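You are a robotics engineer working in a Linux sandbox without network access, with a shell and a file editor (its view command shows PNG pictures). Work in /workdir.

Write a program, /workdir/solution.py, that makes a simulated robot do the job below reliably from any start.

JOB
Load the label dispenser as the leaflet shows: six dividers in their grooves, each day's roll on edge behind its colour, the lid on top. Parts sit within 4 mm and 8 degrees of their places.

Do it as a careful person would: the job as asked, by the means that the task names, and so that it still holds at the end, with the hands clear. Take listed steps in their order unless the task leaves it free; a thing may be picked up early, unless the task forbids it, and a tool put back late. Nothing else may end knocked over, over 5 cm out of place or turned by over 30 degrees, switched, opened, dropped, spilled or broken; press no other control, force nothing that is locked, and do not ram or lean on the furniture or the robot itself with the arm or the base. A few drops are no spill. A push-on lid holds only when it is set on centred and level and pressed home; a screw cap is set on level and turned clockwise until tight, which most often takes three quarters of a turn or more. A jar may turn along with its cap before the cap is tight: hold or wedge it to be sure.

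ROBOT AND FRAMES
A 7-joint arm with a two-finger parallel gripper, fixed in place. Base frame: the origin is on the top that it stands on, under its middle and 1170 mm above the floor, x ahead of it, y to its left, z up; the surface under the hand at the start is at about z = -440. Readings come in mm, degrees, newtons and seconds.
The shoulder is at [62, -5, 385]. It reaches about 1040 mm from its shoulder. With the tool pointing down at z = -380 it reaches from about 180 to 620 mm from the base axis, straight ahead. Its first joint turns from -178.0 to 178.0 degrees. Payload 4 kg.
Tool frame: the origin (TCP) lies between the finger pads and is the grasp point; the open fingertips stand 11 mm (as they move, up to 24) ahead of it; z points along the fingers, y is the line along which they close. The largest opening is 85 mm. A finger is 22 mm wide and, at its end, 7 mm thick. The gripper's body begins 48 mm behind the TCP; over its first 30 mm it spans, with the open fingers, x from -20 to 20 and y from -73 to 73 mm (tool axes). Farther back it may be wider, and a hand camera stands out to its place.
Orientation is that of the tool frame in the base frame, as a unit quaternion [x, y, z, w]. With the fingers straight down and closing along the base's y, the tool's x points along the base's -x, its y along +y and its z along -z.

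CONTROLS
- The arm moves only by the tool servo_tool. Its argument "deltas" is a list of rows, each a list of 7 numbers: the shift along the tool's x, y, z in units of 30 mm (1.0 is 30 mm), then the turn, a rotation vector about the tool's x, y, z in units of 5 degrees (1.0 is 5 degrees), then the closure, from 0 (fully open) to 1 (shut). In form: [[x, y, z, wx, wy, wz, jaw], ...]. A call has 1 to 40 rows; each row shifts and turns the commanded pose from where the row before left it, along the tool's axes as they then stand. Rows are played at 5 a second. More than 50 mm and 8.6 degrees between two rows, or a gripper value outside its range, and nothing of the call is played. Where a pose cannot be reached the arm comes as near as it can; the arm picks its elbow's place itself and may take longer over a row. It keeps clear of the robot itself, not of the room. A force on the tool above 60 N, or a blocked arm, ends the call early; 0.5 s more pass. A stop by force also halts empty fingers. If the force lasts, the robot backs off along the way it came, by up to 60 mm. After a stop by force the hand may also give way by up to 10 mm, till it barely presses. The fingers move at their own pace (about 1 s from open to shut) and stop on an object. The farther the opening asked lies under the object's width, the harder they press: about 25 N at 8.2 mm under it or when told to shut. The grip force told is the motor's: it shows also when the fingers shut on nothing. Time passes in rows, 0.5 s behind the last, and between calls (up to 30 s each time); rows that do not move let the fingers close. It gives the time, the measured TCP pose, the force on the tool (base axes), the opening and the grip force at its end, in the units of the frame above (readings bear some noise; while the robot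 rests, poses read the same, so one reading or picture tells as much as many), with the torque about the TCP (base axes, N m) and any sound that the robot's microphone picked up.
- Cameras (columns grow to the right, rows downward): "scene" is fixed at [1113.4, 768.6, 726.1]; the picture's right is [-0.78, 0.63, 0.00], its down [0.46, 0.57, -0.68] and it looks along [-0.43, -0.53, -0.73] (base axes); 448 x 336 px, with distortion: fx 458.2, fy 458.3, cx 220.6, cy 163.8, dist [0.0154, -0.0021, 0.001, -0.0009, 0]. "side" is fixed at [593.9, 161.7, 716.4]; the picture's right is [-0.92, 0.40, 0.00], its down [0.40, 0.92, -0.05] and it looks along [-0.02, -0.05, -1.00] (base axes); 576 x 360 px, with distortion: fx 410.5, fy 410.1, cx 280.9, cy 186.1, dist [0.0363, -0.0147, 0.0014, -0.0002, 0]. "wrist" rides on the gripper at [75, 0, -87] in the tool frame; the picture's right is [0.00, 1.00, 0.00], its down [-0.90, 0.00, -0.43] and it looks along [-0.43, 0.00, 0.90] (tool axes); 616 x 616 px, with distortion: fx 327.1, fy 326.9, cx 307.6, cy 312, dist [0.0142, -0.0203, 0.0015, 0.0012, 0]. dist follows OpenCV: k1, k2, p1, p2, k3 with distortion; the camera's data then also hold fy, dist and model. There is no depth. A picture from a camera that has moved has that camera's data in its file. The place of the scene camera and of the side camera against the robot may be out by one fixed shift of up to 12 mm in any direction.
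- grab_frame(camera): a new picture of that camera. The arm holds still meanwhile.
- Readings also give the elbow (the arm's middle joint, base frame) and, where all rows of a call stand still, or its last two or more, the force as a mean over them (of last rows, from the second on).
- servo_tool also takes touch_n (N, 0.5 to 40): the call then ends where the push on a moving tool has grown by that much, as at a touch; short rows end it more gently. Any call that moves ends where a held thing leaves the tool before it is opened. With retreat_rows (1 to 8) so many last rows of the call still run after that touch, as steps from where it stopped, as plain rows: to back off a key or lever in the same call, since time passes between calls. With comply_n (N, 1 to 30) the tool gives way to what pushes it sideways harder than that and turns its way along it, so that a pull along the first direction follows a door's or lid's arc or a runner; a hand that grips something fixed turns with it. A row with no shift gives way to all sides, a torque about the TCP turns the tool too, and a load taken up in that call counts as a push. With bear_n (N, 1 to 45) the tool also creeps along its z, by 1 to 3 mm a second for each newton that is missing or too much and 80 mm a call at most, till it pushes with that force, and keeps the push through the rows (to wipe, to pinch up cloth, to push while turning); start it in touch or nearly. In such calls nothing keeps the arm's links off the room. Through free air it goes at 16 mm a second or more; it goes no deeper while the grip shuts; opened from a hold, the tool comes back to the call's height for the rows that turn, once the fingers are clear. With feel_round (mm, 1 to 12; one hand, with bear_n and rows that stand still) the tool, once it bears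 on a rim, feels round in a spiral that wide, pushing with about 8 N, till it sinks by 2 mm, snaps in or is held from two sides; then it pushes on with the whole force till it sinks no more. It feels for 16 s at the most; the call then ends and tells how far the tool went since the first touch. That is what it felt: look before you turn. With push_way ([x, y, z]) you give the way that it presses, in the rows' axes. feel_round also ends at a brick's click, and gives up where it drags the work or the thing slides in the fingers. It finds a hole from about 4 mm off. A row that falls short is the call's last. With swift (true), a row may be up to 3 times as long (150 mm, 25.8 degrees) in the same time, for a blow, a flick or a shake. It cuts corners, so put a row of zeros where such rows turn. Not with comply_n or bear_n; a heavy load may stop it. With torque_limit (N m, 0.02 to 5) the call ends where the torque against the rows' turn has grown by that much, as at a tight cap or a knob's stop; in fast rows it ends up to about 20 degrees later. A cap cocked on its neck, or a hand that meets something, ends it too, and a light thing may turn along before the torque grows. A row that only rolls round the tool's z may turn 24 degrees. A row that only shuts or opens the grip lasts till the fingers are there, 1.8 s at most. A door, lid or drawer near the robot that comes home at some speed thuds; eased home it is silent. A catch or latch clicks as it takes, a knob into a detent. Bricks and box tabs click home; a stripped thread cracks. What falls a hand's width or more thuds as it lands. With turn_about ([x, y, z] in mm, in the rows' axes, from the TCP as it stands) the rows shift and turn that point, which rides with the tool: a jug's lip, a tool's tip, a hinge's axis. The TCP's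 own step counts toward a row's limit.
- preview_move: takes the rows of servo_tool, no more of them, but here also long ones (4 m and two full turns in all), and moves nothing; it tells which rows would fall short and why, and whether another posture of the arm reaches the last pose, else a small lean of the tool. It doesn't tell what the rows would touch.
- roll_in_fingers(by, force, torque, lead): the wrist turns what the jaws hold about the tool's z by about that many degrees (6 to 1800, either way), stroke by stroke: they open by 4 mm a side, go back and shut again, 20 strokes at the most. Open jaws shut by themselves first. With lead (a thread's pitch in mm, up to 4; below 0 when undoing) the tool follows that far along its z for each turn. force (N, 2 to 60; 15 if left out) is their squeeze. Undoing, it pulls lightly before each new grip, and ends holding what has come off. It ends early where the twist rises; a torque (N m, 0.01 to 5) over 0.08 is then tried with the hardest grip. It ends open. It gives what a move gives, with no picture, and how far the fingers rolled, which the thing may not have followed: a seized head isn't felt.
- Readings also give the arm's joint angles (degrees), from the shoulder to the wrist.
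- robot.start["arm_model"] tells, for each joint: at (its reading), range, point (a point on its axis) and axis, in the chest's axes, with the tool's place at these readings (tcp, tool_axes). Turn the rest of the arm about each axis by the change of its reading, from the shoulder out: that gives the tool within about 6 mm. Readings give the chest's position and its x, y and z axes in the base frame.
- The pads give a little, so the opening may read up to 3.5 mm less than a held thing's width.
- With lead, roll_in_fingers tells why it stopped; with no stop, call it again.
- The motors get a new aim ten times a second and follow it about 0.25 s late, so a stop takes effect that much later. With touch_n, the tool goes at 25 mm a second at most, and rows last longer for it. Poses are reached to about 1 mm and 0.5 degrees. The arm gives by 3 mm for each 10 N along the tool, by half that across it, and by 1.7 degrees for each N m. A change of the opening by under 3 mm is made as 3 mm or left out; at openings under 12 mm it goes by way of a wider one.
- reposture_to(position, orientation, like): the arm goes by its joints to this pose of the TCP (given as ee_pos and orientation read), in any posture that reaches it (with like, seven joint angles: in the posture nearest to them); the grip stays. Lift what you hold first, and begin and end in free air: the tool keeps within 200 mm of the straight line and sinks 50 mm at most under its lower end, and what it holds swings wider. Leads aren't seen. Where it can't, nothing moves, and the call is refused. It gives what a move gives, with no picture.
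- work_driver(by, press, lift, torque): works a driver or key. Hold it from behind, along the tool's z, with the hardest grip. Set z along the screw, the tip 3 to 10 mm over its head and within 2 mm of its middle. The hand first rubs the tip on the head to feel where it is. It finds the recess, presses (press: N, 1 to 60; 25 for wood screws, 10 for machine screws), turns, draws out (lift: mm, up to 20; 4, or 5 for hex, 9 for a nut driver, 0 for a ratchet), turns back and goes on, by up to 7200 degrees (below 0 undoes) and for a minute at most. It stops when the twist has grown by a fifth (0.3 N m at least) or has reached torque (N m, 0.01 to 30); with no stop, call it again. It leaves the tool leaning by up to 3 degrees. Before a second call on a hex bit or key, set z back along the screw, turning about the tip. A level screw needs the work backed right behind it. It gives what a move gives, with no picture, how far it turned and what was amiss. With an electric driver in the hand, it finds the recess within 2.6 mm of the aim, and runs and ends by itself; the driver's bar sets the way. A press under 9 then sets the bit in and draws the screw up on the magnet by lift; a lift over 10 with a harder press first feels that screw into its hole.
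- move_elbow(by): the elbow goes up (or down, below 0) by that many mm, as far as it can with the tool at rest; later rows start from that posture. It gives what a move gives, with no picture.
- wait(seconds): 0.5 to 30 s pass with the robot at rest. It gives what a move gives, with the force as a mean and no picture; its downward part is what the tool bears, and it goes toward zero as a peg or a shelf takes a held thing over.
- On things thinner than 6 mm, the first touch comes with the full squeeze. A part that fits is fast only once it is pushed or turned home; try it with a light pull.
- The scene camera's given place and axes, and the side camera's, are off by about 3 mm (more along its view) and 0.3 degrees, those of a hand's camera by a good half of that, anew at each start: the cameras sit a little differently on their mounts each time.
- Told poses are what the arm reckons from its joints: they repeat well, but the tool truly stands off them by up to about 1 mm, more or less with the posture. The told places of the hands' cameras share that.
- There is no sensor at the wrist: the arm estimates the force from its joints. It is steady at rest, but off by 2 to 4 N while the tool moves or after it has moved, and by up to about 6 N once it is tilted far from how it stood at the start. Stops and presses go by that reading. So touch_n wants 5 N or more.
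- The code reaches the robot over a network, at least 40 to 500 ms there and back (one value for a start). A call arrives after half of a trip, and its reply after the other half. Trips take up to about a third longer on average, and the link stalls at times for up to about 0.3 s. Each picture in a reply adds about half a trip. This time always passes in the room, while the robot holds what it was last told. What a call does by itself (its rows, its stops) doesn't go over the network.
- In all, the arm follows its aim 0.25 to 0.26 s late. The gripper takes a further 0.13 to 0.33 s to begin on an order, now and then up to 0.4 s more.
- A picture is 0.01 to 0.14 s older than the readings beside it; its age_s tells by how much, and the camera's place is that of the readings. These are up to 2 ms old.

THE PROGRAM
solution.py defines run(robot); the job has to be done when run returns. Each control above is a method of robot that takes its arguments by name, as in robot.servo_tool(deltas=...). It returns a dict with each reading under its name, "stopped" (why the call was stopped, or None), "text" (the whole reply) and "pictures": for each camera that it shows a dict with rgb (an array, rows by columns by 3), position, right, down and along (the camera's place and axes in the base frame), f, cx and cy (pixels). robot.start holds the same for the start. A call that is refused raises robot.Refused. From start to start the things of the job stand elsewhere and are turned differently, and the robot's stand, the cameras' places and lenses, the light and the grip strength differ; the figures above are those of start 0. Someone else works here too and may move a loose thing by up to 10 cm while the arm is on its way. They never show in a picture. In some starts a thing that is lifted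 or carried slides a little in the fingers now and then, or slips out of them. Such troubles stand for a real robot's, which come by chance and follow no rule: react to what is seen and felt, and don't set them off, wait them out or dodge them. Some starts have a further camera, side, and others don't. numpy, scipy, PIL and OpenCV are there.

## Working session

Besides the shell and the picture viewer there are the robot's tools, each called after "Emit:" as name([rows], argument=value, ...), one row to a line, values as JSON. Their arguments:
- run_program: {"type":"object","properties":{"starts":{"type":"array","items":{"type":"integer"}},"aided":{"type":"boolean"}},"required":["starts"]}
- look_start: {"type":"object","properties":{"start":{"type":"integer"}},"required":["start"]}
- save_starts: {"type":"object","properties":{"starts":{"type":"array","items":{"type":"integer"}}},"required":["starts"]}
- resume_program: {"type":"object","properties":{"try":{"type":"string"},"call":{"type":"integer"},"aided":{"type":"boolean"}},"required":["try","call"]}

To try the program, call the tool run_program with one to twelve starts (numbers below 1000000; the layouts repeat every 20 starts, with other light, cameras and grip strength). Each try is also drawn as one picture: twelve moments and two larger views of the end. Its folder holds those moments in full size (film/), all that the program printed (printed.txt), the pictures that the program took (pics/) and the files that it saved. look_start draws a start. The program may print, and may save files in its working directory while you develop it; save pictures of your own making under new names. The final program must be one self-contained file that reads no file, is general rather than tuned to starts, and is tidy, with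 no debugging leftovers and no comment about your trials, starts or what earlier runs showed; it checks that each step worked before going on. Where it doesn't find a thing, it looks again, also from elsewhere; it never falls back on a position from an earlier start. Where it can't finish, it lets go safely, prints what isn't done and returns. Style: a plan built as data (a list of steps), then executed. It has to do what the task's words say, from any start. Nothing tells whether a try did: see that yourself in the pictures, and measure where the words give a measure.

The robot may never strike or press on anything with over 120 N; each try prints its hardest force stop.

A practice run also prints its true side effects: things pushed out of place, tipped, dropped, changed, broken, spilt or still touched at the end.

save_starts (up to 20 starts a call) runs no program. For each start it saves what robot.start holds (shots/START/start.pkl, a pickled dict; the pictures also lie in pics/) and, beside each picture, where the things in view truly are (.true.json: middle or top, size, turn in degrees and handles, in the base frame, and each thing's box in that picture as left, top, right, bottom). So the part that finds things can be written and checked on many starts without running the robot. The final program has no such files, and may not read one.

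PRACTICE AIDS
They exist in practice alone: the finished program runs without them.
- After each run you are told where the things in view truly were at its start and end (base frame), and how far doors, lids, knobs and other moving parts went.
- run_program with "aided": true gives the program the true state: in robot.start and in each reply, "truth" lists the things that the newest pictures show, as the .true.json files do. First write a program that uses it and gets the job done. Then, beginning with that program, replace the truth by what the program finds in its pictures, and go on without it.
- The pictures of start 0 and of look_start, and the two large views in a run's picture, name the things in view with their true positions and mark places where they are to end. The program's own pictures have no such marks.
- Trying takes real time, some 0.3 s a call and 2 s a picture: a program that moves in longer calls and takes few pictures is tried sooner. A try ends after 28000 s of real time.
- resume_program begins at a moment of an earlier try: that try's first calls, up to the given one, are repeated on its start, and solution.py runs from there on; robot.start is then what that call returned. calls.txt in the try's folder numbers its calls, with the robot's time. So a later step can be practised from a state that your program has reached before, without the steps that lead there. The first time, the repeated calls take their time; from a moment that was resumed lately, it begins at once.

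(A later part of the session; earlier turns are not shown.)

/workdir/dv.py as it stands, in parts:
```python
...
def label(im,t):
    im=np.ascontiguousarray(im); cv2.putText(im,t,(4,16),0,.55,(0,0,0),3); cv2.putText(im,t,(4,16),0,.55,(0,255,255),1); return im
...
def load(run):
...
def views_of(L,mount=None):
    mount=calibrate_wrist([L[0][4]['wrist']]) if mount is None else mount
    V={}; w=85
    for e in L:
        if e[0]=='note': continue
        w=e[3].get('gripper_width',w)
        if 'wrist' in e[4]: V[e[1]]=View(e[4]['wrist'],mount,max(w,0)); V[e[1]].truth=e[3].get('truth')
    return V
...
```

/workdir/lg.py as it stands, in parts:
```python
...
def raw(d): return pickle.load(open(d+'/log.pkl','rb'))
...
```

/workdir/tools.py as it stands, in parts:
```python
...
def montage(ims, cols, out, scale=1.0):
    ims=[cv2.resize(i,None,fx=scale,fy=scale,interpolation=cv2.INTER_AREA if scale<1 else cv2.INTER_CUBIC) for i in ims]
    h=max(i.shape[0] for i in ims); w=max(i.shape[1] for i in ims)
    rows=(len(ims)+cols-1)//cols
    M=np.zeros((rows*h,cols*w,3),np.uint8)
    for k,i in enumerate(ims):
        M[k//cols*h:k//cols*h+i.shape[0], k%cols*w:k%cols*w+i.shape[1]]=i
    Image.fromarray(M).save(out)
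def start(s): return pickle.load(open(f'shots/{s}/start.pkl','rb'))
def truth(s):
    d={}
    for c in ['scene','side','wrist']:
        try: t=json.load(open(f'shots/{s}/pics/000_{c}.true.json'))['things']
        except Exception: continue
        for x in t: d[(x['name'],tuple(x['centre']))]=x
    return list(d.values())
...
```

```bash
cd /workdir && cat src/f_job.py src/z_dev.py build.sh
```

```text
# ---------------------------------------------------------------------------- handling

@dataclass
class Grip:
    """The tool's pose in a part's frame as it takes the part, and as it holds it over its place."""
    take: np.ndarray
    hold: np.ndarray
    width: float
    cost: float


def pinch(tips, heading, lean, width):
    return tool_pose(tips, heading, lean) @ pose_of(-fingertip(width) * Z)


def divider_grips():
    """By its faces. To reach far, the hand goes off the middle and leans a little out of the divider's plane."""
    for heading, lean, aside, height, tilt in itertools.product(
            (-90, 90), range(-30, 31, 3), (-18, -9, 0, 9, 18), (3, 11), range(-8, 9, 2)):
        tips = np.array([0, aside, height])
        hold = pinch(tips, heading, lean * X, 3)
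        yield Grip(turned(hold, tilt * Y, tips), hold, 3, abs(lean) + 1.5 * abs(aside) + 2 * height + 6 * abs(tilt))


def roll_grips():
    """Across its round side, so that the fingers fit between the dividers."""
    for heading, lean, spin in itertools.product((0, 180), range(-24, 25, 2), range(-20, 21, 5)):
        hold = pose_of(turn=lean * X) @ pinch(-9 * Z, heading, 0 * X, 55)
        yield Grip(pose_of(turn=spin * X) @ hold, hold, 55, abs(lean) + 2 * abs(spin))


def lid_grips():
    """By the sides of its handle, or else by the handle's ends."""
    for heading, lean in itertools.product((0, 90, 180, 270), range(-24, 25, 3)):
        width = 60 if heading % 180 else 14
        hold = pinch((18 + abs(lean) / 6) * Z, heading, lean * level(heading + 90), width)
        yield Grip(hold, hold, width, abs(lean) + width / 2)


@dataclass
class Kind:
    """How one kind of part is handled. Heights count from the part's origin."""
    grips: list
    top: float
    entry: float
    slack: float
    release: float
    in_hand_spread: tuple


KINDS = {
    DIVIDER: Kind(list(divider_grips()), DIVIDER_HEIGHT / 2, RIM - FLOOR, 4, 12, None),
    ROLL: Kind(list(roll_grips()), ROLL_RADIUS, END_TOP - FLOOR, 12, 6, (1.5, 0.5, 3, 0, 1.5, 1)),
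    LID: Kind(list(lid_grips()), HANDLE_TOP, LID_SKIRT, 4, 20, (1.5, 1, 3, 1, 1.5, 0.7)),
}
NUDGES = sorted(itertools.product((0, 0.9, -0.9, 1.8, -1.8), (0, 1.1, -1.1, 2.2, -2.2, 3.3, -3.3)),
                key=lambda nudge: np.hypot(2.6 * nudge[0], nudge[1]))[:23]
TOUCH = 7.0


class Loader:
    """Takes parts and sets them into the dispenser."""

    def __init__(self, arm, bench):
        self.arm, self.bench = arm, bench
        self.part, self.grip, self.held, self.origin = None, None, None, None

    def choose_grip(self, part, goal):
        arm, bench = self.arm, self.bench

        def cost(grip):
            poses = part.pose @ grip.take, goal @ grip.hold
            twist = max(abs(arm.twist(pose)) for pose in poses)
            return grip.cost + 12 * sum(abs(arm.stretch(pose)) for pose in poses) + twist / 10 + max(0, twist - 120)

        ranked = sorted(KINDS[part.shape].grips, key=cost)
        for grip in ranked[:3] + ranked[3:60:8]:
            take, give = part.pose @ grip.take, goal @ grip.hold
            if arm.can_follow([bench.above(take), take, bench.above(take), bench.above(give), give]):
                note("grip", part.name, cost(grip), grip.cost, lean_of(take), lean_of(give), arm.twist(take), arm.twist(give))
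                return grip
        raise Trouble(f"the {part.name} is out of reach")

    def follow(self, thing, view):
        """Makes sure that a thing stands where it stood. If it has been moved, learns where to and starts anew."""
        found = self.bench.track(thing, view)
        distance, angle = apart(thing.pose, found.pose)
        if found.merit < FOUND:
            self.bench.overviews = []
            if self.part is not None:
                self.put_back()
            self.bench.find(thing, thing.position)
            raise Trouble(f"the {thing.name} had to be looked for")
        thing.move_to(found.pose)
        if distance > 12 or angle > 6:
            raise Trouble(f"the {thing.name} has been moved")

    def take(self, part, place):
        arm, bench, kind = self.arm, self.bench, KINDS[part.shape]
        holder = bench.holder_of(part)
        grip = self.choose_grip(part, bench.dispenser.pose @ place)
        aside = part.pose[:3, 0] * np.sign(part.pose[:3, 0] @ (bench.dispenser.position - part.position))
        back = pose_of(-(kind.top - apply(grip.take, fingertip(grip.width) * Z)[2] + 24) * Z)
        arm.opening = min(grip.width + 17, FULL_OPENING)

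        bench.travel(bench.above(shifted(part.pose @ grip.take, 50 * aside)))
        views = [arm.view()]
        self.follow(holder or part, views[0])
        arm.move(arm.reachable(shifted(part.pose @ grip.take @ back, 25 * aside)))
        views.append(arm.view())
        self.follow(holder or part, views[1])
        found = fit(part.shape, part.pose, views, (1.5, 1.5, 0.4, 0.3, 0.3, 1.5), bench.bodies(part))
        note("part", part.name, found, fit(part.shape, found.pose, views[1:], (0.2,) * 6, bench.bodies(part)))
        if found.merit < 0.8 * FOUND:
            raise Trouble(f"the {part.name} is not where it was")
        part.pose = found.pose

        arm.move(part.pose @ grip.take @ back)
        short = arm.feel(part.pose @ grip.take, 8)
        note("down", short)
        if short > 4:
            arm.move(arm.aim @ back, stride=12)
            raise Trouble(f"the fingers met something above the {part.name}")
        arm.grip(0)
        note("gripped", arm.width)
        if not max(1, grip.width - 4) < arm.width < grip.width + 2:
            arm.grip(min(grip.width + 17, FULL_OPENING))
            arm.move(arm.aim @ back, stride=12)
            raise Trouble(f"the fingers missed the {part.name}")
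        if holder:
            holder.contents.remove(part)
        self.part, self.grip, self.held, self.origin = part, grip, inverse(grip.hold), (holder, arm.aim)
        arm.move(shifted(arm.aim, 22 * Z), stride=8)

    def still_held(self):
        return self.part is not None and self.arm.width > max(1, self.grip.width - 5)

    def look_in_hand(self):
        """A picture in which the held part is measured anew, since it may have slid."""
        part, view = self.part, self.arm.view()
        if not self.still_held():
            raise Trouble(f"the {part.name} has slipped out of the fingers")
        taken = inverse(self.grip.hold)
        if part.shape is DIVIDER:
            measured = divider_in_hand(view, taken)
        else:
            fits = [fit(part.shape, view.tool @ taken @ pose_of(-drop * Z), [view], KINDS[part.shape].in_hand_spread) for drop in (0, 6)]
            found = max(fits, key=lambda found: found.merit)
            note("hand fit", found)
            measured = inverse(view.tool) @ found.pose if found.merit > 0.8 * FOUND else self.held
        distance, angle = apart(self.held, measured)
        if distance > 2.3 or angle > 2:
            self.held = measured
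        part.pose = view.tool @ self.held
        note("held", part.name, inverse(taken) @ self.held, part.pose, inverse(taken) @ measured)
        return view

    def sighting_pose(self, pose):
        """A pose above the given one from which the held part hides little of the dispenser."""
        if self.part.shape is not LID:
            return self.bench.above(pose)
        across = self.bench.dispenser.pose[:3, 1]
        across = across * np.sign(across @ (self.origin[1][:3, 3] - pose[:3, 3]))
        return self.bench.above(shifted(pose, (150 if abs(pose[:3, 1] @ across) > 0.7 else 100) * across), 240)

    def set_in(self, place):
        """Lowers the held part into its place by touch, and lets go once it is all the way down."""
        arm, bench, part, kind = self.arm, self.bench, self.part, KINDS[self.part.shape]
        dispenser = bench.dispenser

        def tool_at(x, y, z):
            return dispenser.pose @ pose_of((x, y, z)) @ place @ inverse(self.held)

        bench.travel(self.sighting_pose(tool_at(0, 0, 0)))
        view = self.look_in_hand()
        known = dispenser.pose
        self.follow(dispenser, view)
        self.refine_dispenser(view)
        if part.shape is LID and apart(known, dispenser.pose)[0] < 4:
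            dispenser.move_to(known)
        bench.travel(bench.above(tool_at(0, 0, 0)))
        for x, y in NUDGES:
            arm.move(tool_at(x, y, kind.entry + 20))
            view = self.look_in_hand()
            if part.shape is not LID:
                self.follow(dispenser, view)
                self.refine_dispenser(view)
            arm.move(tool_at(x, y, kind.entry + 12))
            short = arm.feel(tool_at(x, y, -2), TOUCH) - 2
            note("seat", part.name, (x, y), short, arm.state["wrist_force"])
            if short < kind.slack:
                part.pose = dispenser.pose @ place
                return self.let_go(dispenser)
            arm.move(shifted(arm.aim, 10 * Z), stride=8)
        self.put_back()
        raise Trouble(f"the {part.name} does not go in")

    def refine_dispenser(self, view):
        dispenser = self.bench.dispenser
        found = fit(DISPENSER, dispenser.pose, [view], (1, 1, 0.3, 0.05, 0.05, 0.5), self.bench.bodies(dispenser))
        note("refine", found)
        if found.merit > 0.8 * FOUND:
            dispenser.move_to(found.pose)

    def let_go(self, holder):
        arm = self.arm
        arm.grip(min(self.grip.width + KINDS[self.part.shape].release, FULL_OPENING))
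        if holder:
            holder.contents.append(self.part)
        self.part = None
        arm.move(arm.aim @ pose_of(-42 * Z), stride=12)

    def put_back(self):
        """Returns the held part to where it was taken."""
        arm, (holder, tool) = self.arm, self.origin
        self.part.pose = tool @ inverse(self.grip.take)
        self.bench.travel(self.bench.above(tool))
        arm.move(shifted(tool, 45 * Z))
        arm.feel(tool, TOUCH)
        self.let_go(holder)

    def check(self, part, place):
        """Looks whether a part that has been let go sits in its place."""
        arm, bench, views = self.arm, self.bench, []
        above = bench.above(arm.aim, 240 if part.shape is LID else CLEAR_HEIGHT)
        for aside in (45, -45):
            bench.travel(arm.reachable(shifted(above, aside * bench.dispenser.pose[:3, 0])))
            views.append(arm.view())
            if part.shape is not LID:
                self.follow(bench.dispenser, views[-1])
                self.refine_dispenser(views[-1])
            goal = bench.dispenser.pose @ place
            spread = (1.2, 2, 2, 0 if part.shape is ROLL else 2, 1.5, 1)
            fits = [fit(part.shape, shifted(goal, high * Z), views, spread, bench.bodies(part)) for high in (0, 9, 18)]
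            found = max(fits, key=lambda found: found.merit - 0.01 * apart(found.pose, goal)[0])
            distance, angle = apart(found.pose, goal)
            note("check", part.name, found, inverse(goal) @ found.pose)
            if found.merit > 0.8 * FOUND and distance < 3.5 and angle < 6:
                return
        part.pose = found.pose
        raise Trouble(f"the {part.name} does not sit in its place")

    def load(self, part, place):
        if self.part is None:
            self.take(part, place)
        self.set_in(place)
        self.check(part, place)

    def load_divider(self, k):
        self.load(self.bench.dividers[k], pose_of((PITCH * (k - 2.5), 0, FLOOR + DIVIDER_HEIGHT / 2)))

    def load_roll(self, k):
        self.load(self.bench.rolls[k], pose_of((PITCH * (k - 3), 0, FLOOR + ROLL_RADIUS)))

    def load_lid(self):
        self.load(self.bench.lid, pose_of((END_TOP - LID_SKIRT) * Z))

    def stand_clear(self):
        if self.bench.table is not None and self.arm.aim[2, 3] < self.bench.table + CLEAR_HEIGHT:
            self.arm.move(self.bench.above(self.arm.aim), stride=16)


# ---------------------------------------------------------------------------- the plan

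ATTEMPTS = 5


@dataclass
class Step:
    title: str
    action: callable
    arguments: tuple = ()


def make_plan(bench, loader):
    return [
        Step("find the dispenser", bench.find_dispenser),
        Step("read the colour strip", bench.read_strip),
        Step("find the rolls", bench.find_rolls),
        Step("find the lid", bench.find_lid),
        Step("find the dividers", bench.find_dividers),
        *(Step(f"stand divider {k + 1} in its groove", loader.load_divider, (k,)) for k in range(6)),
        *(Step(f"stand the {day} roll in its bay", loader.load_roll, (k,)) for k, day in enumerate(DAYS)),
        Step("put the lid on", loader.load_lid),
        Step("take the hand clear", loader.stand_clear),
    ]


def run(robot):
    arm = Arm(robot)
    bench = Bench(arm)
    loader = Loader(arm, bench)
    for step in make_plan(bench, loader):
        note("step", step.title)
        for _ in range(ATTEMPTS):
            try:
                step.action(*step.arguments)
                break
            except Trouble as trouble:
                print(f"To {step.title}: {trouble}.")
                if dev_trouble(loader, trouble):
                    return
                loader.stand_clear()
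        else:
            return
import pickle as _pickle, time as _time, traceback as _tb
_LOG = []
_ROBOT = [None]


def note(*args):
    _LOG.append(("note", _ROBOT[0].n, [("fit", a.pose, a.support, a.count) if isinstance(a, Fit) else a for a in args]))


def _pack(pictures):
    return {c: {**p, "rgb": cv2.imencode(".png", np.asarray(p["rgb"]))[1]} for c, p in (pictures or {}).items()}


class _Proxy:
    def __init__(self, robot):
        self._r, self.start, self.Refused, self.n = robot, robot.start, robot.Refused, 0

    def __getattr__(self, name):
        def call(**kw):
            self.n += 1
            r = getattr(self._r, name)(**kw)
            _LOG.append((name, self.n, kw, {k: v for k, v in r.items() if k != "pictures"}, _pack(r.get("pictures"))))
            return r
        return call


def dev_trouble(loader, trouble):
    note("TROUBLE", str(trouble))
    if loader.part is not None and not loader.still_held():
        arm = loader.arm
        arm.view()
        arm.view("scene")
        loader.bench.known.remove(loader.part)
        loader.part = None
        loader.stand_clear()
        loader.bench.look_down(arm.aim[:3, 3], 330, 120)
        return True
    return False


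_run = run


def run(robot):
    _ROBOT[0] = _Proxy(robot)
    _LOG.append(("start", 0, {}, {k: v for k, v in robot.start.items() if k != "pictures"}, _pack(robot.start.get("pictures"))))
    try:
        _run(_ROBOT[0])
    except Exception:
        print(_tb.format_exc()[-700:])
    finally:
        _pickle.dump(_LOG, open("log.pkl", "wb"))
#!/bin/bash
# build.sh dev | final
cd /workdir
if [ "$1" = final ]; then python - <<'P'
import glob,re
t="\n\n".join(open(f).read().strip("\n")+"\n" for f in sorted(glob.glob('src/[a-y]_*.py')))
t="".join(l for l in t.splitlines(True) if not re.match(r'\s*note\(',l))
open('solution.py','w').write(t)
P
else python - <<'P'
import glob
open('solution.py','w').write("\n\n".join(open(f).read().strip("\n")+"\n" for f in sorted(glob.glob('src/[a-z]_*.py'))))
P
fi
python -c "import solution" && wc -l solution.py
```

```bash
cd /workdir && cat dv.py tools.py lg.py sub.py; ls runs runs/* | head -120; nproc; free -g
```

```text
import glob,pickle,json,numpy as np,cv2
from PIL import Image
from tools import montage,start,truth,crop
for f in sorted(glob.glob('src/[a-y]_*.py')): exec(compile(open(f).read(),f,'exec'))
def draw(view,items,k=2,others=(),gamma=1):
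    im=cv2.resize((255*(view.rgb/255)**gamma).astype(np.uint8),None,fx=k,fy=k,interpolation=cv2.INTER_CUBIC)
    for it in items:
        sh,pose=it[:2]; col=it[2] if len(it)>2 else (255,0,255)
        P=apply(pose,sh.points); ok=view.sees(P,[(pose,sh.solids),*others])&(np.abs((sh.normals*unit(apply(inverse(pose),view.eye)-sh.points)).sum(1))<0.088)
        for u in view.project(P)[0][ok]: cv2.circle(im,tuple(np.round((u+.5)*k-.5).astype(int)),1,col,-1)
    return im
def label(im,t):
    im=np.ascontiguousarray(im); cv2.putText(im,t,(4,16),0,.55,(0,0,0),3); cv2.putText(im,t,(4,16),0,.55,(0,255,255),1); return im
def p6(T): return np.r_[T[:3,3],turn_of(T)].round(2)
np.set_printoptions(suppress=True,linewidth=200)
def load(run):
    d=run if '/' in str(run) else sorted(glob.glob(f'runs/{int(run):03d}_*'))[0]
    L=pickle.load(open(d+'/log.pkl','rb')); out=[]
    for e in L:
        if e[0]!='note':
            for p in e[4].values():
                if p['rgb'].ndim<3 or p['rgb'].shape[-1]==1: p['rgb']=cv2.imdecode(p['rgb'],1)
        out.append(e)
    return out
def views_of(L,mount=None):
    mount=calibrate_wrist([L[0][4]['wrist']]) if mount is None else mount
    V={}; w=85
    for e in L:
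        if e[0]=='note': continue
        w=e[3].get('gripper_width',w)
        if 'wrist' in e[4]: V[e[1]]=View(e[4]['wrist'],mount,max(w,0)); V[e[1]].truth=e[3].get('truth')
    return V
def notes(L,n): return [e[2] for e in L if e[0]=='note' and e[1]==n]
_N=[]
def note(*a): _N.append(a)
import pickle, json, numpy as np, cv2
from PIL import Image
def montage(ims, cols, out, scale=1.0):
    ims=[cv2.resize(i,None,fx=scale,fy=scale,interpolation=cv2.INTER_AREA if scale<1 else cv2.INTER_CUBIC) for i in ims]
    h=max(i.shape[0] for i in ims); w=max(i.shape[1] for i in ims)
    rows=(len(ims)+cols-1)//cols
    M=np.zeros((rows*h,cols*w,3),np.uint8)
    for k,i in enumerate(ims):
        M[k//cols*h:k//cols*h+i.shape[0], k%cols*w:k%cols*w+i.shape[1]]=i
    Image.fromarray(M).save(out)
def start(s): return pickle.load(open(f'shots/{s}/start.pkl','rb'))
def truth(s):
    d={}
    for c in ['scene','side','wrist']:
        try: t=json.load(open(f'shots/{s}/pics/000_{c}.true.json'))['things']
        except Exception: continue
        for x in t: d[(x['name'],tuple(x['centre']))]=x
    return list(d.values())
from scipy.spatial.transform import Rotation as Rot
class Cam:
    def __init__(s,p):
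        s.rgb=p['rgb']; s.pos=np.array(p['position'],float)
        R=np.array([p['right'],p['down'],p['along']],float); u,_,vt=np.linalg.svd(R); s.R=u@vt
        s.f=np.array([p['f'],p.get('fy',p['f'])]); s.c=np.array([p['cx'],p['cy']]); s.d=np.array(p.get('dist',[0]*5))
    def project(s,P):
        q=(np.asarray(P,float)-s.pos)@s.R.T; x=q[...,0]/q[...,2]; y=q[...,1]/q[...,2]; r=x*x+y*y
        k1,k2,p1,p2,k3=s.d; g=1+r*(k1+r*(k2+r*k3))
        return np.stack([x*g+2*p1*x*y+p2*(r+2*x*x),y*g+p1*(r+2*y*y)+2*p2*x*y],-1)*s.f+s.c
    def ray(s,uv):
        K=np.array([[s.f[0],0,s.c[0]],[0,s.f[1],s.c[1]],[0,0,1]])
        n=cv2.undistortPoints(np.array(uv,float).reshape(-1,1,2),K,s.d)[:,0]
        return np.c_[n,np.ones(len(n))]@s.R
    def plane(s,uv,z):
        r=s.ray(uv); return s.pos+r*((z-s.pos[2])/r[:,2])[:,None]
def Rz(a): return Rot.from_euler('z',a,degrees=True).as_matrix()
def rect(cam,o,yaw,z,xr,yr,k):
    X,Y=np.meshgrid(np.arange(xr[0],xr[1],1/k),np.arange(yr[0],yr[1],1/k))
    P=np.stack([X,Y,np.full_like(X,z)],-1)@Rz(yaw).T+o
    uv=cam.project(P).astype(np.float32)
    im=cv2.remap(cam.rgb,uv[...,0],uv[...,1],cv2.INTER_CUBIC)
    for x in range(int(np.ceil(xr[0]/10))*10,xr[1],10):
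        u=int((x-xr[0])*k); cv2.line(im,(u,0),(u,8),(255,0,0),1); cv2.putText(im,str(x),(u-10,22),0,.4,(255,0,0),1)
    for y in range(int(np.ceil(yr[0]/10))*10,yr[1],10):
        v=int((y-yr[0])*k); cv2.line(im,(0,v),(8,v),(255,0,0),1); cv2.putText(im,str(y),(10,v+4),0,.4,(255,0,0),1)
    return im
def crop(im,x0,y0,x1,y1,k):
    return cv2.resize(im[y0:y1,x0:x1],None,fx=k,fy=k,interpolation=cv2.INTER_CUBIC)
from dv import *
import sys
def fmt(a):
    if isinstance(a,tuple) and a and isinstance(a[0],str) and a[0]=='fit': return f"<{a[2]:.2f} n{a[3]} {np.r_[a[1][:3,3],bearing(a[1][:3,0])].round(1).tolist()}>"
    if isinstance(a,np.ndarray) and a.shape==(4,4): return str(p6(a).round(1).tolist())
    if isinstance(a,np.ndarray): return str(a.round(0).astype(int).tolist())
    if isinstance(a,(list,tuple)): return '['+' '.join(fmt(x) for x in a)+']'
    if isinstance(a,(float,np.floating)): return f'{a:.2f}'
    return str(a)
def raw(d): return pickle.load(open(d+'/log.pkl','rb'))
def show(d,lo=0,hi=9999,keys=None):
    for e in raw(d):
        if not lo<=e[1]<=hi: continue
        if e[0]=='note':
            if keys is None or e[2][0] in keys: print(e[1],*[fmt(a) for a in e[2]])
        elif e[0]=='preview_move':
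            if 'short' in e[3]['text']: print(e[1],'PREVIEW',e[3]['text'][:200])
        elif e[0]!='start' and e[0]!='grab_frame' and ((e[3].get('stopped') and 'as much as' not in e[3]['stopped']) or 'sound' in e[3]['text'] or 'out of reach' in e[3]['text']):
            print(e[1],'>>',e[3].get('stopped'),[l[:160] for l in e[3]['text'].split('\n') if 'reach' in l or 'sound' in l])
if __name__=='__main__':
    d=glob.glob('runs/'+sys.argv[1].replace('/','_start'))[0]
    show(d,int(sys.argv[2]),int(sys.argv[3]),sys.argv[4].split(',') if len(sys.argv)>4 else None)
def sub(f,*pairs):
    s=open(f).read()
    for a,b in pairs:
        assert s.count(a)==1,(f,a,s.count(a))
        s=s.replace(a,b)
    open(f,'w').write(s)
runs:
002_start7
003_start7
004_start4
005_start0
006_start0
006_start12
006_start5
006_start7
007_start1
007_start8
008_start14
008_start19
008_start22
008_start31
009_start19
010_start23
010_start25
010_start26
010_start30
010_start32
010_start36
010_start38
010_start41

runs/002_start7:
calls.txt
film
film.png
pics
printed.txt
shots.pkl
solution.py

runs/003_start7:
calls.txt
film
film.png
pics
printed.txt
shots.pkl
solution.py

runs/004_start4:
calls.txt
film
film.png
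pics
printed.txt
shots.pkl
solution.py

runs/005_start0:
calls.txt
film
film.png
log.pkl
pics
printed.txt
solution.py

runs/006_start0:
calls.txt
film
film.png
log.pkl
pics
printed.txt
solution.py

runs/006_start12:
calls.txt
film
film.png
log.pkl
pics
printed.txt
solution.py

runs/006_start5:
calls.txt
film
film.png
log.pkl
pics
printed.txt
solution.py

runs/006_start7:
calls.txt
film
film.png
log.pkl
pics
printed.txt
solution.py

runs/007_start1:
calls.txt
film
film.png
log.pkl
pics
printed.txt
solution.py

runs/007_start8:
calls.txt
film
film.png
log.pkl
pics
printed.txt
solution.py

runs/008_start14:
calls.txt
film
film.png
log.pkl
2
               total        used        free      shared  buff/cache   available
Mem:               3           0           3           0           0           3
Swap:              0           0           0
```

View /workdir/start0/pics/000_scene.png

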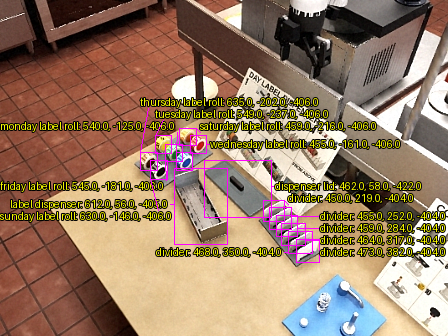

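```bash
cd /workdir && cat > st.py <<'E'
from lg import *
for d in sorted(glob.glob('runs/'+sys.argv[1]+'*')):
    L=raw(d); N=[e[2] for e in L if e[0]=='note']
    seats={}; 
    k=0
    for n in N:
        if n[0]=='step': k=n[1]
        if n[0]=='seat': seats.setdefault(k,[]).append(n[3])
    m=lambda f: f[2]*f[3]/(f[3]+15)
    print(d[5:], 'seats',[len(v) for v in seats.values()])
    print('   part',[round(m(n[2]),2) for n in N if n[0]=='part'])
    print('   check',[round(m(n[2]),2) for n in N if n[0]=='check'])
    print('   chk err',[round(float(np.linalg.norm(n[3][:3,3])),1) for n in N if n[0]=='check'])
    t=[max(m(n[2]),m(n[3])) for n in N if n[0]=='track']
    print('   track min',np.sort(t)[:4].round(2),'hand',np.sort([m(n[1]) for n in N if n[0]=='hand fit'])[:4].round(2), [n[1] for n in N if n[0]=='TROUBLE'])
E
python st.py 010; python lg.py 010/32 85 400 | tail -30; cat runs/010_start32/printed.txt
```

```text
010_start23 seats [2, 1, 2, 2, 2, 2, 1, 1, 1, 1, 1, 1, 1, 1]
   part [np.float64(0.79), np.float64(0.81), np.float64(0.82), np.float64(0.81), np.float64(0.81), np.float64(0.81), np.float64(0.76), np.float64(0.66), np.float64(0.73), np.float64(0.76), np.float64(0.79), np.float64(0.72), np.float64(0.82), np.float64(0.79)]
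   check [np.float64(0.55), np.float64(0.6), np.float64(0.64), np.float64(0.61), np.float64(0.67), np.float64(0.78), np.float64(0.78), np.float64(0.74), np.float64(0.8), np.float64(0.73), np.float64(0.79), np.float64(0.77), np.float64(0.58), np.float64(0.8)]
   chk err [0.6, 0.9, 1.0, 0.7, 0.6, 0.4, 0.4, 1.1, 0.4, 1.3, 1.3, 1.8, 1.9, 1.5]
   track min [0.63 0.64 0.64 0.67] hand [0.52 0.53 0.6  0.61] []
010_start25 seats [1, 1, 1, 1, 1, 1, 1, 1, 1, 1, 1, 1, 1, 2]
   part [np.float64(0.74), np.float64(0.68), np.float64(0.7), np.float64(0.75), np.float64(0.75), np.float64(0.63), np.float64(0.71), np.float64(0.61), np.float64(0.71), np.float64(0.76), np.float64(0.74), np.float64(0.7), np.float64(0.73), np.float64(0.75)]
   check [np.float64(0.55), np.float64(0.51), np.float64(0.53), np.float64(0.64), np.float64(0.51), np.float64(0.66), np.float64(0.77), np.float64(0.69), np.float64(0.76), np.float64(0.72), np.float64(0.79), np.float64(0.73), np.float64(0.63), np.float64(0.7)]
   chk err [0.6, 0.9, 0.7, 1.4, 0.5, 0.9, 0.8, 1.6, 0.6, 1.2, 1.2, 1.0, 1.1, 1.6]
   track min [0.49 0.55 0.55 0.58] hand [0.53 0.56 0.56 0.56] []
010_start26 seats [1, 1, 2, 1, 1, 1, 1, 1, 1, 1, 1, 1, 1, 1]
   part [np.float64(0.72), np.float64(0.76), np.float64(0.73), np.float64(0.73), np.float64(0.72), np.float64(0.7), np.float64(0.74), np.float64(0.73), np.float64(0.74), np.float64(0.79), np.float64(0.78), np.float64(0.73), np.float64(0.83), np.float64(0.82)]
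   check [np.float64(0.67), np.float64(0.63), np.float64(0.66), np.float64(0.73), np.float64(0.74), np.float64(0.69), np.float64(0.74), np.float64(0.84), np.float64(0.8), np.float64(0.84), np.float64(0.81), np.float64(0.8), np.float64(0.8), np.float64(0.83), np.float64(0.81), np.float64(0.8)]
   chk err [0.8, 0.7, 0.4, 3.2, 8.1, 0.9, 0.6, 0.4, 1.3, 0.4, 1.5, 5.3, 1.3, 1.3, 1.1, 1.3]
   track min [0.62 0.62 0.65 0.69] hand [0.63 0.65 0.69 0.7 ] []
010_start30 seats [1, 3, 3, 1, 1, 1, 1, 1, 1, 1, 1, 1, 1, 1]
   part [np.float64(0.79), np.float64(0.81), np.float64(0.8), np.float64(0.8), np.float64(0.8), np.float64(0.78), np.float64(0.86), np.float64(0.76), np.float64(0.89), np.float64(0.85), np.float64(0.89), np.float64(0.86), np.float64(0.87), np.float64(0.78)]
   check [np.float64(0.62), np.float64(0.63), np.float64(0.68), np.float64(0.69), np.float64(0.73), np.float64(0.77), np.float64(0.73), np.float64(0.69), np.float64(0.7), np.float64(0.74), np.float64(0.67), np.float64(0.73), np.float64(0.7), np.float64(0.72)]
   chk err [0.2, 0.6, 0.3, 0.4, 0.4, 0.7, 0.5, 0.7, 1.0, 0.7, 0.3, 0.4, 0.9, 1.0]
   track min [0.66 0.67 0.68 0.69] hand [0.61 0.63 0.7  0.71] []
010_start32 seats [1, 1, 3, 3]
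   part [np.float64(0.81), np.float64(0.82), np.float64(0.79), np.float64(0.82), np.float64(0.82)]
   check [np.float64(0.63), np.float64(0.65), np.float64(0.65), np.float64(0.7)]
   chk err [0.3, 0.3, 0.4, 0.4]
   track min [0.72 0.74 0.75 0.75] hand [] ['the arm stopped: stopped in row 5: the held thing left the tool; the commanded pose is now the measured one']
010_start36 seats [1, 1, 1, 1, 2, 1, 1, 1, 1, 1, 1, 1, 1, 1]
   part [np.float64(0.79), np.float64(0.82), np.float64(0.81), np.float64(0.83), np.float64(0.83), np.float64(0.82), np.float64(0.8), np.float64(0.77), np.float64(0.76), np.float64(0.81), np.float64(0.8), np.float64(0.75), np.float64(0.91), np.float64(0.82)]
   check [np.float64(0.75), np.float64(0.7), np.float64(0.75), np.float64(0.69), np.float64(0.74), np.float64(0.81), np.float64(0.86), np.float64(0.8), np.float64(0.85), np.float64(0.86), np.float64(0.83), np.float64(0.8), np.float64(0.74), np.float64(0.8)]
   chk err [0.6, 0.6, 0.2, 0.9, 1.0, 2.0, 0.4, 0.8, 1.1, 1.3, 1.3, 2.2, 0.8, 1.0]
   track min [0.69 0.73 0.74 0.75] hand [0.61 0.68 0.71 0.71] []
010_start38 seats [1, 1, 1, 1, 2, 1, 1, 1, 1, 1, 1, 1, 1, 2]
   part [np.float64(0.79), np.float64(0.79), np.float64(0.78), np.float64(0.75), np.float64(0.77), np.float64(0.74), np.float64(0.73), np.float64(0.65), np.float64(0.73), np.float64(0.77), np.float64(0.77), np.float64(0.71), np.float64(0.81), np.float64(0.75)]
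   check [np.float64(0.6), np.float64(0.64), np.float64(0.65), np.float64(0.62), np.float64(0.64), np.float64(0.73), np.float64(0.81), np.float64(0.72), np.float64(0.8), np.float64(0.8), np.float64(0.78), np.float64(0.73), np.float64(0.64), np.float64(0.67)]
   chk err [0.4, 1.0, 0.8, 0.5, 1.5, 2.3, 0.4, 1.0, 0.5, 1.9, 1.3, 1.6, 0.7, 1.2]
   track min [0.63 0.65 0.65 0.66] hand [0.56 0.58 0.61 0.63] []
010_start41 seats [1, 6, 1, 1, 1, 1, 1, 1, 1, 1, 1, 1, 1, 1]
   part [np.float64(0.75), np.float64(0.75), np.float64(0.73), np.float64(0.72), np.float64(0.75), np.float64(0.74), np.float64(0.78), np.float64(0.79), np.float64(0.78), np.float64(0.85), np.float64(0.8), np.float64(0.76), np.float64(0.84), np.float64(0.83)]
   check [np.float64(0.76), np.float64(0.73), np.float64(0.78), np.float64(0.76), np.float64(0.8), np.float64(0.8), np.float64(0.85), np.float64(0.81), np.float64(0.84), np.float64(0.87), np.float64(0.82), np.float64(0.8), np.float64(0.83), np.float64(0.83)]
   chk err [0.6, 0.3, 0.5, 0.2, 0.7, 0.9, 1.0, 1.7, 1.9, 0.7, 1.2, 1.8, 0.7, 1.0]
   track min [0.72 0.73 0.75 0.75] hand [0.6  0.67 0.71 0.71] ['the lid has been moved']
90 part divider <0.86 n282 [187.4, -487.0, 34.9, -89.9]> <0.93 n117 [187.4, -487.0, 34.9, -89.8]>
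92 down 0.89
93 gripped 2.70
96 held divider [0.0, 0.0, 0.0, 0.0, 0.0, 0.0] [260.2, -208.1, 131.3, 0.0, -0.2, -89.4] [0.0, 0.0, -0.2, 0.0, 0.0, 0.0]
96 track dispenser <0.82 n1084 [259.5, -192.8, -0.6, -89.2]> <0.82 n1084 [259.5, -192.8, -0.8, -89.2]>
96 refine <0.86 n620 [259.5, -192.8, -0.6, -89.1]>
99 held divider [0.0, 0.0, 0.0, 0.0, 0.0, 0.0] [260.6, -208.5, 72.2, 0.0, 0.1, -88.9] [0.0, 0.0, -0.2, 0.0, 0.0, 0.0]
99 track dispenser <0.87 n880 [259.3, -192.7, -0.6, -89.2]> <0.87 n880 [259.3, -192.7, -0.6, -89.2]>
99 refine <0.91 n494 [259.1, -192.8, -0.5, -89.0]>
101 seat divider [0 0] 15.45 [-1.60 -0.60 -0.60]
104 held divider [0.0, 0.0, 0.0, 0.0, 0.0, 0.0] [260.7, -208.6, 72.7, 0.0, 0.0, -88.9] [0.0, 0.0, -0.2, 0.0, 0.0, 0.0]
104 track dispenser <0.87 n881 [259.3, -193.0, -0.8, -89.1]> <0.87 n880 [259.3, -193.0, -0.8, -89.2]>
104 refine <0.89 n497 [259.1, -193.0, -0.8, -89.0]>
106 seat divider [0 1.10] 16.49 [-2.90 -1.80 1.00]
109 held divider [0.0, 0.0, 0.0, 0.0, 0.0, 0.0] [259.6, -208.6, 71.8, 0.0, 0.1, -89.0] [0.0, 0.5, 0.2, 0.0, 0.0, 0.0]
109 track dispenser <0.88 n886 [259.2, -192.7, -0.6, -89.2]> <0.88 n886 [259.2, -192.6, -0.6, -89.2]>
109 refine <0.93 n492 [259.0, -192.7, -0.5, -89.0]>
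111 seat divider [0 -1.10] 0.02 [-0.30 -1.40 1.50]
115 track dispenser <0.84 n1123 [259.4, -192.9, -0.5, -89.1]> <0.84 n1124 [259.3, -192.8, -0.7, -89.1]>
115 refine <0.92 n525 [259.2, -193.0, -0.4, -89.0]>
115 check divider <0.77 n156 [259.9, -208.7, 34.5, -89.0]> [-0.2, 0.4, -0.1, -0.3, 0.1, 0.0]
115 step stand divider 5 in its groove
116 grip divider 13.61 6.00 [0, 0, 0] [0, 0, 0] 76.14 51.29
118 track rack <0.73 n660 [187.7, -470.1, -0.9, -90.0]> <0.74 n660 [187.6, -470.2, -1.2, -90.0]>
120 track rack <0.77 n602 [187.8, -470.1, -0.8, -90.0]> <0.76 n602 [187.7, -470.2, -1.1, -90.0]>
120 part divider <0.86 n281 [187.6, -519.8, 35.1, -89.8]> <0.93 n116 [187.5, -519.9, 35.2, -89.8]>
122 down 0.82
123 gripped 2.70
125 >> stopped in row 5: the held thing left the tool; the commanded pose is now the measured one []
125 TROUBLE the arm stopped: stopped in row 5: the held thing left the tool; the commanded pose is now the measured one
To stand divider 5 in its groove: the arm stopped: stopped in row 5: the held thing left the tool; the commanded pose is now the measured one.
```

```bash
cd /workdir && python lg.py 008/31 0 400 | tail -22;  tail -12 runs/008_start31/calls.txt; tail -12 runs/010_start32/calls.txt
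```

```text
376 down 0.49
377 gripped 2.90
380 held divider [0.0, -0.5, 0.2, 0.0, 0.0, 0.0] [253.7, -197.1, 132.6, 0.1, 0.1, -95.8]
380 track dispenser <0.79 n742 [252.4, -213.8, -0.9, -96.1]> <0.79 n742 [252.3, -213.8, -0.9, -96.1]>
380 refine <0.79 n742 [252.4, -213.8, -0.9, -96.1]>
383 held divider [0.0, 0.0, 0.2, 0.0, 0.0, 0.0] [254.5, -197.2, 71.6, 0.2, 0.1, -95.8]
383 track dispenser <0.75 n639 [252.4, -214.3, -0.7, -96.0]> <0.76 n639 [252.3, -214.2, -0.9, -96.0]>
383 refine <0.75 n639 [252.4, -214.3, -0.7, -96.0]>
385 seat divider [0 0] -0.10 [-1.00 1.30 0.60]
389 track dispenser <0.80 n879 [252.3, -214.0, -0.9, -96.0]> <0.80 n879 [252.3, -214.0, -1.0, -96.0]>
389 refine <0.80 n723 [252.4, -213.9, -0.8, -96.0]>
389 check divider <0.77 n157 [254.0, -198.3, 34.5, -96.0]> [0.4, 0.0, 0.3, 0.3, 0.3, 0.0]
389 step stand divider 4 in its groove
390 grip divider 14.14 6.00 [0, 0, 0] [0, 0, 0] 81.40 44.31
392 track rack <0.73 n936 [158.2, -442.2, -0.8, -86.6]> <0.73 n936 [158.2, -442.2, -0.8, -86.6]>
394 track rack <0.68 n847 [157.9, -442.6, -0.8, -86.4]> <0.68 n847 [157.9, -442.6, -0.8, -86.4]>
394 part divider <0.85 n282 [158.5, -459.3, 34.9, -86.5]> <0.90 n118 [158.5, -459.4, 35.0, -86.5]>
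396 down 0.60
397 gripped 2.90
400 held divider [0.0, 0.1, -0.2, 0.2, -0.0, 0.0] [250.5, -228.5, 131.1, 0.1, 0.2, -96.0]
400 track dispenser <0.78 n877 [252.1, -214.0, -0.9, -95.9]> <0.77 n877 [252.1, -214.0, -1.0, -95.9]>
400 refine <0.78 n721 [252.2, -213.9, -0.7, -95.9]>
1440 3080.9 s servo_tool
1441 3084.2 s servo_tool
1442 3084.7 s grab_frame
1443 3089.9 s servo_tool
1444 3091.2 s servo_tool
1445 3091.6 s grab_frame
1446 3093.1 s servo_tool
1447 3095.6 s servo_tool
1448 3097.5 s servo_tool
1449 3099.8 s servo_tool
1450 3102.7 s servo_tool
1451 3103.1 s grab_frame
119 220.5 s servo_tool
120 220.6 s grab_frame
121 222.8 s servo_tool
122 226.1 s servo_tool
123 227.9 s servo_tool
124 229.7 s servo_tool
125 231.1 s servo_tool
126 231.2 s grab_frame
127 231.4 s grab_frame
128 232.6 s servo_tool
129 237.0 s servo_tool
130 237.1 s grab_frame
```

```bash
cd /workdir && cat > q1.py <<'E'
from dv import *
L=load('runs/010_start32'); V=views_of(L)
print([ (e[1],e[3]['text']) for e in L if e[0]=='servo_tool' and e[1]==125])
print([t for t in V[130].truth if t['name'].startswith('div')][-3:])
ims=[V[126].rgb.astype(np.uint8),V[130].rgb.astype(np.uint8)]
del L,V
L=pickle.load(open('runs/008_start31/log.pkl','rb'))
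st=[e for e in L if e[0]=='servo_tool' and e[3].get('stopped') and 'left' in e[3]['stopped']]
print([(e[1],e[3]['text'],len(e[2]['deltas'])) for e in st])
n=st[0][1]
g=[e for e in L if e[0]=='grab_frame' and e[1]>n][:12]
print([t for t in g[0][3]['truth'] if t['name'].startswith('div')][:7])
ims+=[cv2.imdecode(g[k][4]['wrist']['rgb'],1) for k in (0,2)]
montage(ims,2,'v/a.png',0.8)
E
python q1.py
```

```text
[(125, "time_s: 231.1\nee_pos: [187.3, -519.8, 155.0]\norientation: [1.0, 0.002, 0.0, 0.002]\nwrist_force: [-1.1, -0.9, 0.0]\nmoment: [0.08, -0.11, 0.29]\ngripper_width: 0.0\nfinger_force: 34.1\njoint angles: [-83.3, 46.9, -12.0, 86.2, 11.9, 47.9, 67.2]\nelbow: [90.0, -305.1, 673.0]\njoints allow a turn about the tool's z of: [300.0, -140.0]\nchest position: [-0.1, 0.1, 384.8]\nchest axes: [[1.0, 0.0, 0.0], [0.0, 1.0, 0.0], [0.0, 0.0, 1.0]]\nstopped in row 5: the held thing left the tool; the commanded pose is now the measured one")]
[{'name': 'divider', 'centre': [151.0, -518.0, 36.0], 'size': [3.0, 75.0, 60.0], 'yaw': -90.0, 'tilt': 3, 'foot_top_z': [6.0, 66.0]}, {'name': 'divider', 'centre': [188.0, -553.0, 36.0], 'size': [3.0, 75.0, 60.0], 'yaw': -90.0, 'tilt': 0, 'foot_top_z': [6.0, 66.0]}, {'name': 'divider holder', 'centre': [188.0, -470.0, 9.0], 'size': [190.0, 90.0, 18.0], 'yaw': -90.0, 'tilt': 0, 'foot_top_z': [0.0, 18.0]}]
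[(25, "time_s: 70.9\nee_pos: [262.9, -135.6, 158.8]\norientation: [0.997, -0.054, -0.053, -0.001]\nwrist_force: [-1.2, -0.8, -1.1]\nmoment: [-0.06, -0.32, 0.04]\ngripper_width: 0.0\nfinger_force: 23.5\njoint angles: [96.7, -68.1, 89.6, 139.0, 69.6, 77.2, -58.5]\nelbow: [117.1, -384.0, 547.9]\njoints allow a turn about the tool's z of: [190.0, -250.0]\nchest position: [-0.0, -0.0, 384.9]\nchest axes: [[1.0, 0.0, 0.0], [0.0, 1.0, 0.0], [0.0, 0.0, 1.0]]\nstopped in row 16: the held thing left the tool; the commanded pose is now the measured one", 16)]
[{'name': 'divider', 'centre': [255.0, -146.0, 28.0], 'size': [3.0, 75.0, 60.0], 'yaw': -99.0, 'tilt': 74, 'foot_top_z': [7.0, 49.0]}, {'name': 'divider', 'centre': [156.0, -396.0, 36.0], 'size': [3.0, 75.0, 60.0], 'yaw': -87.0, 'tilt': 0, 'foot_top_z': [6.0, 66.0]}, {'name': 'divider', 'centre': [158.0, -429.0, 36.0], 'size': [3.0, 75.0, 60.0], 'yaw': -87.0, 'tilt': 0, 'foot_top_z': [6.0, 66.0]}, {'name': 'divider', 'centre': [159.0, -462.0, 36.0], 'size': [3.0, 75.0, 60.0], 'yaw': -87.0, 'tilt': 0, 'foot_top_z': [6.0, 66.0]}, {'name': 'divider', 'centre': [161.0, -495.0, 36.0], 'size': [3.0, 75.0, 60.0], 'yaw': -87.0, 'tilt': 0, 'foot_top_z': [6.0, 66.0]}, {'name': 'divider', 'centre': [163.0, -528.0, 36.0], 'size': [3.0, 75.0, 60.0], 'yaw': -87.0, 'tilt': 0, 'foot_top_z': [6.0, 66.0]}]
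```

View /workdir/v/a.png

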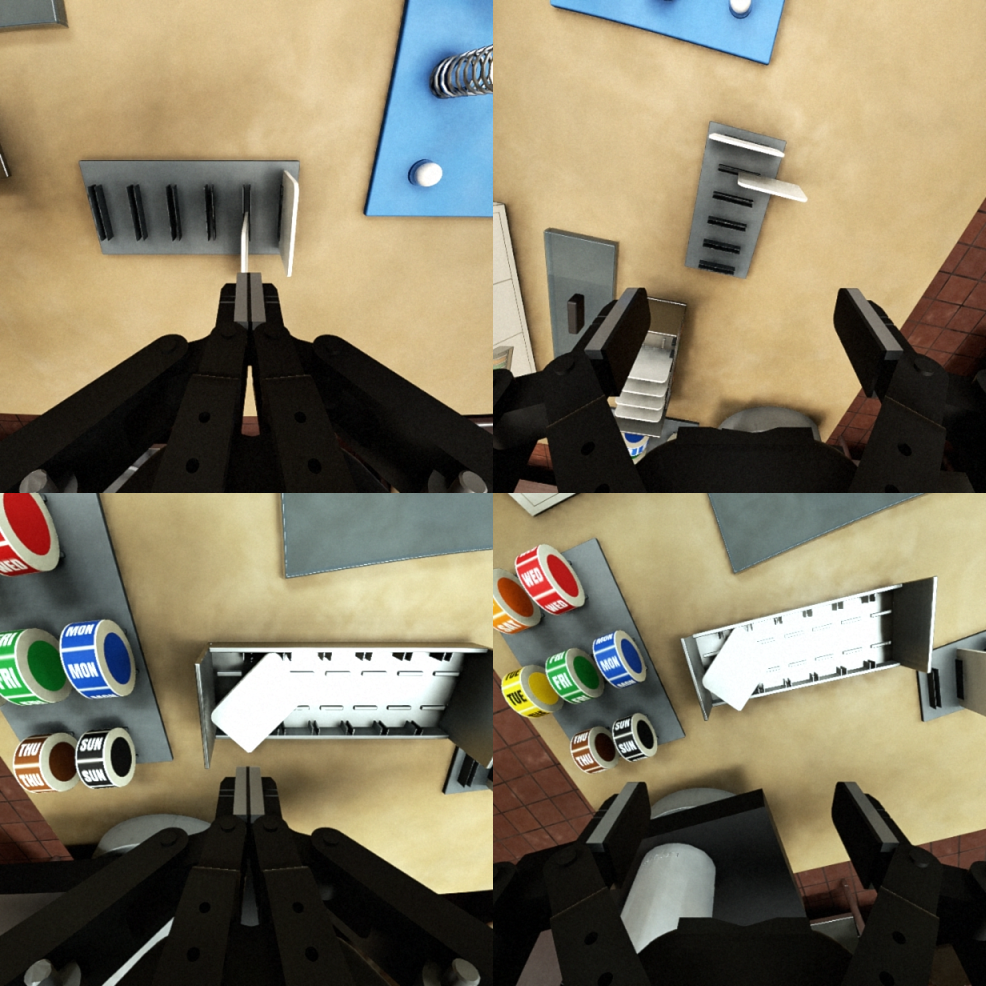

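```bash
cd /workdir && cat > q2.py <<'E'
from dv import *
ims=[]
for s in (0,2,3,5,9,14,1,7,10,11,12,19):
    p=start(s)['pictures']['scene']; ims.append(label(p['rgb'].copy(),str(s)))
montage(ims,3,'v/a.png',1.0)
E
python q2.py; ls runs/010_start23/film | head -20; python -c "
from tools import *
for s in (0,7):
  for t in truth(s):
    if 'roll' not in t['name'] and t['name']!='divider': print(s,t['name'],t['centre'],t['size'],t.get('yaw'))"
```

```text
00_0s.png
01_25s.png
02_63s.png
03_89s.png
04_113s.png
05_145s.png
06_204s.png
07_254s.png
08_318s.png
09_396s.png
10_548s.png
11_625s.png
0 label dispenser [612.0, 56.0, -405.0] [229.0, 84.0, 70.0] 75.0
0 dispenser lid [462.0, 58.0, -422.0] [237.0, 92.0, 36.0] 89.0
7 label dispenser [260.0, -195.0, 35.0] [229.0, 84.0, 70.0] -87.0
7 dispenser lid [389.0, -210.0, 18.0] [237.0, 92.0, 36.0] -90.0
7 leaflet [562.0, -225.0, 133.0] [420.0, 193.0, 265.0] -92.0
```

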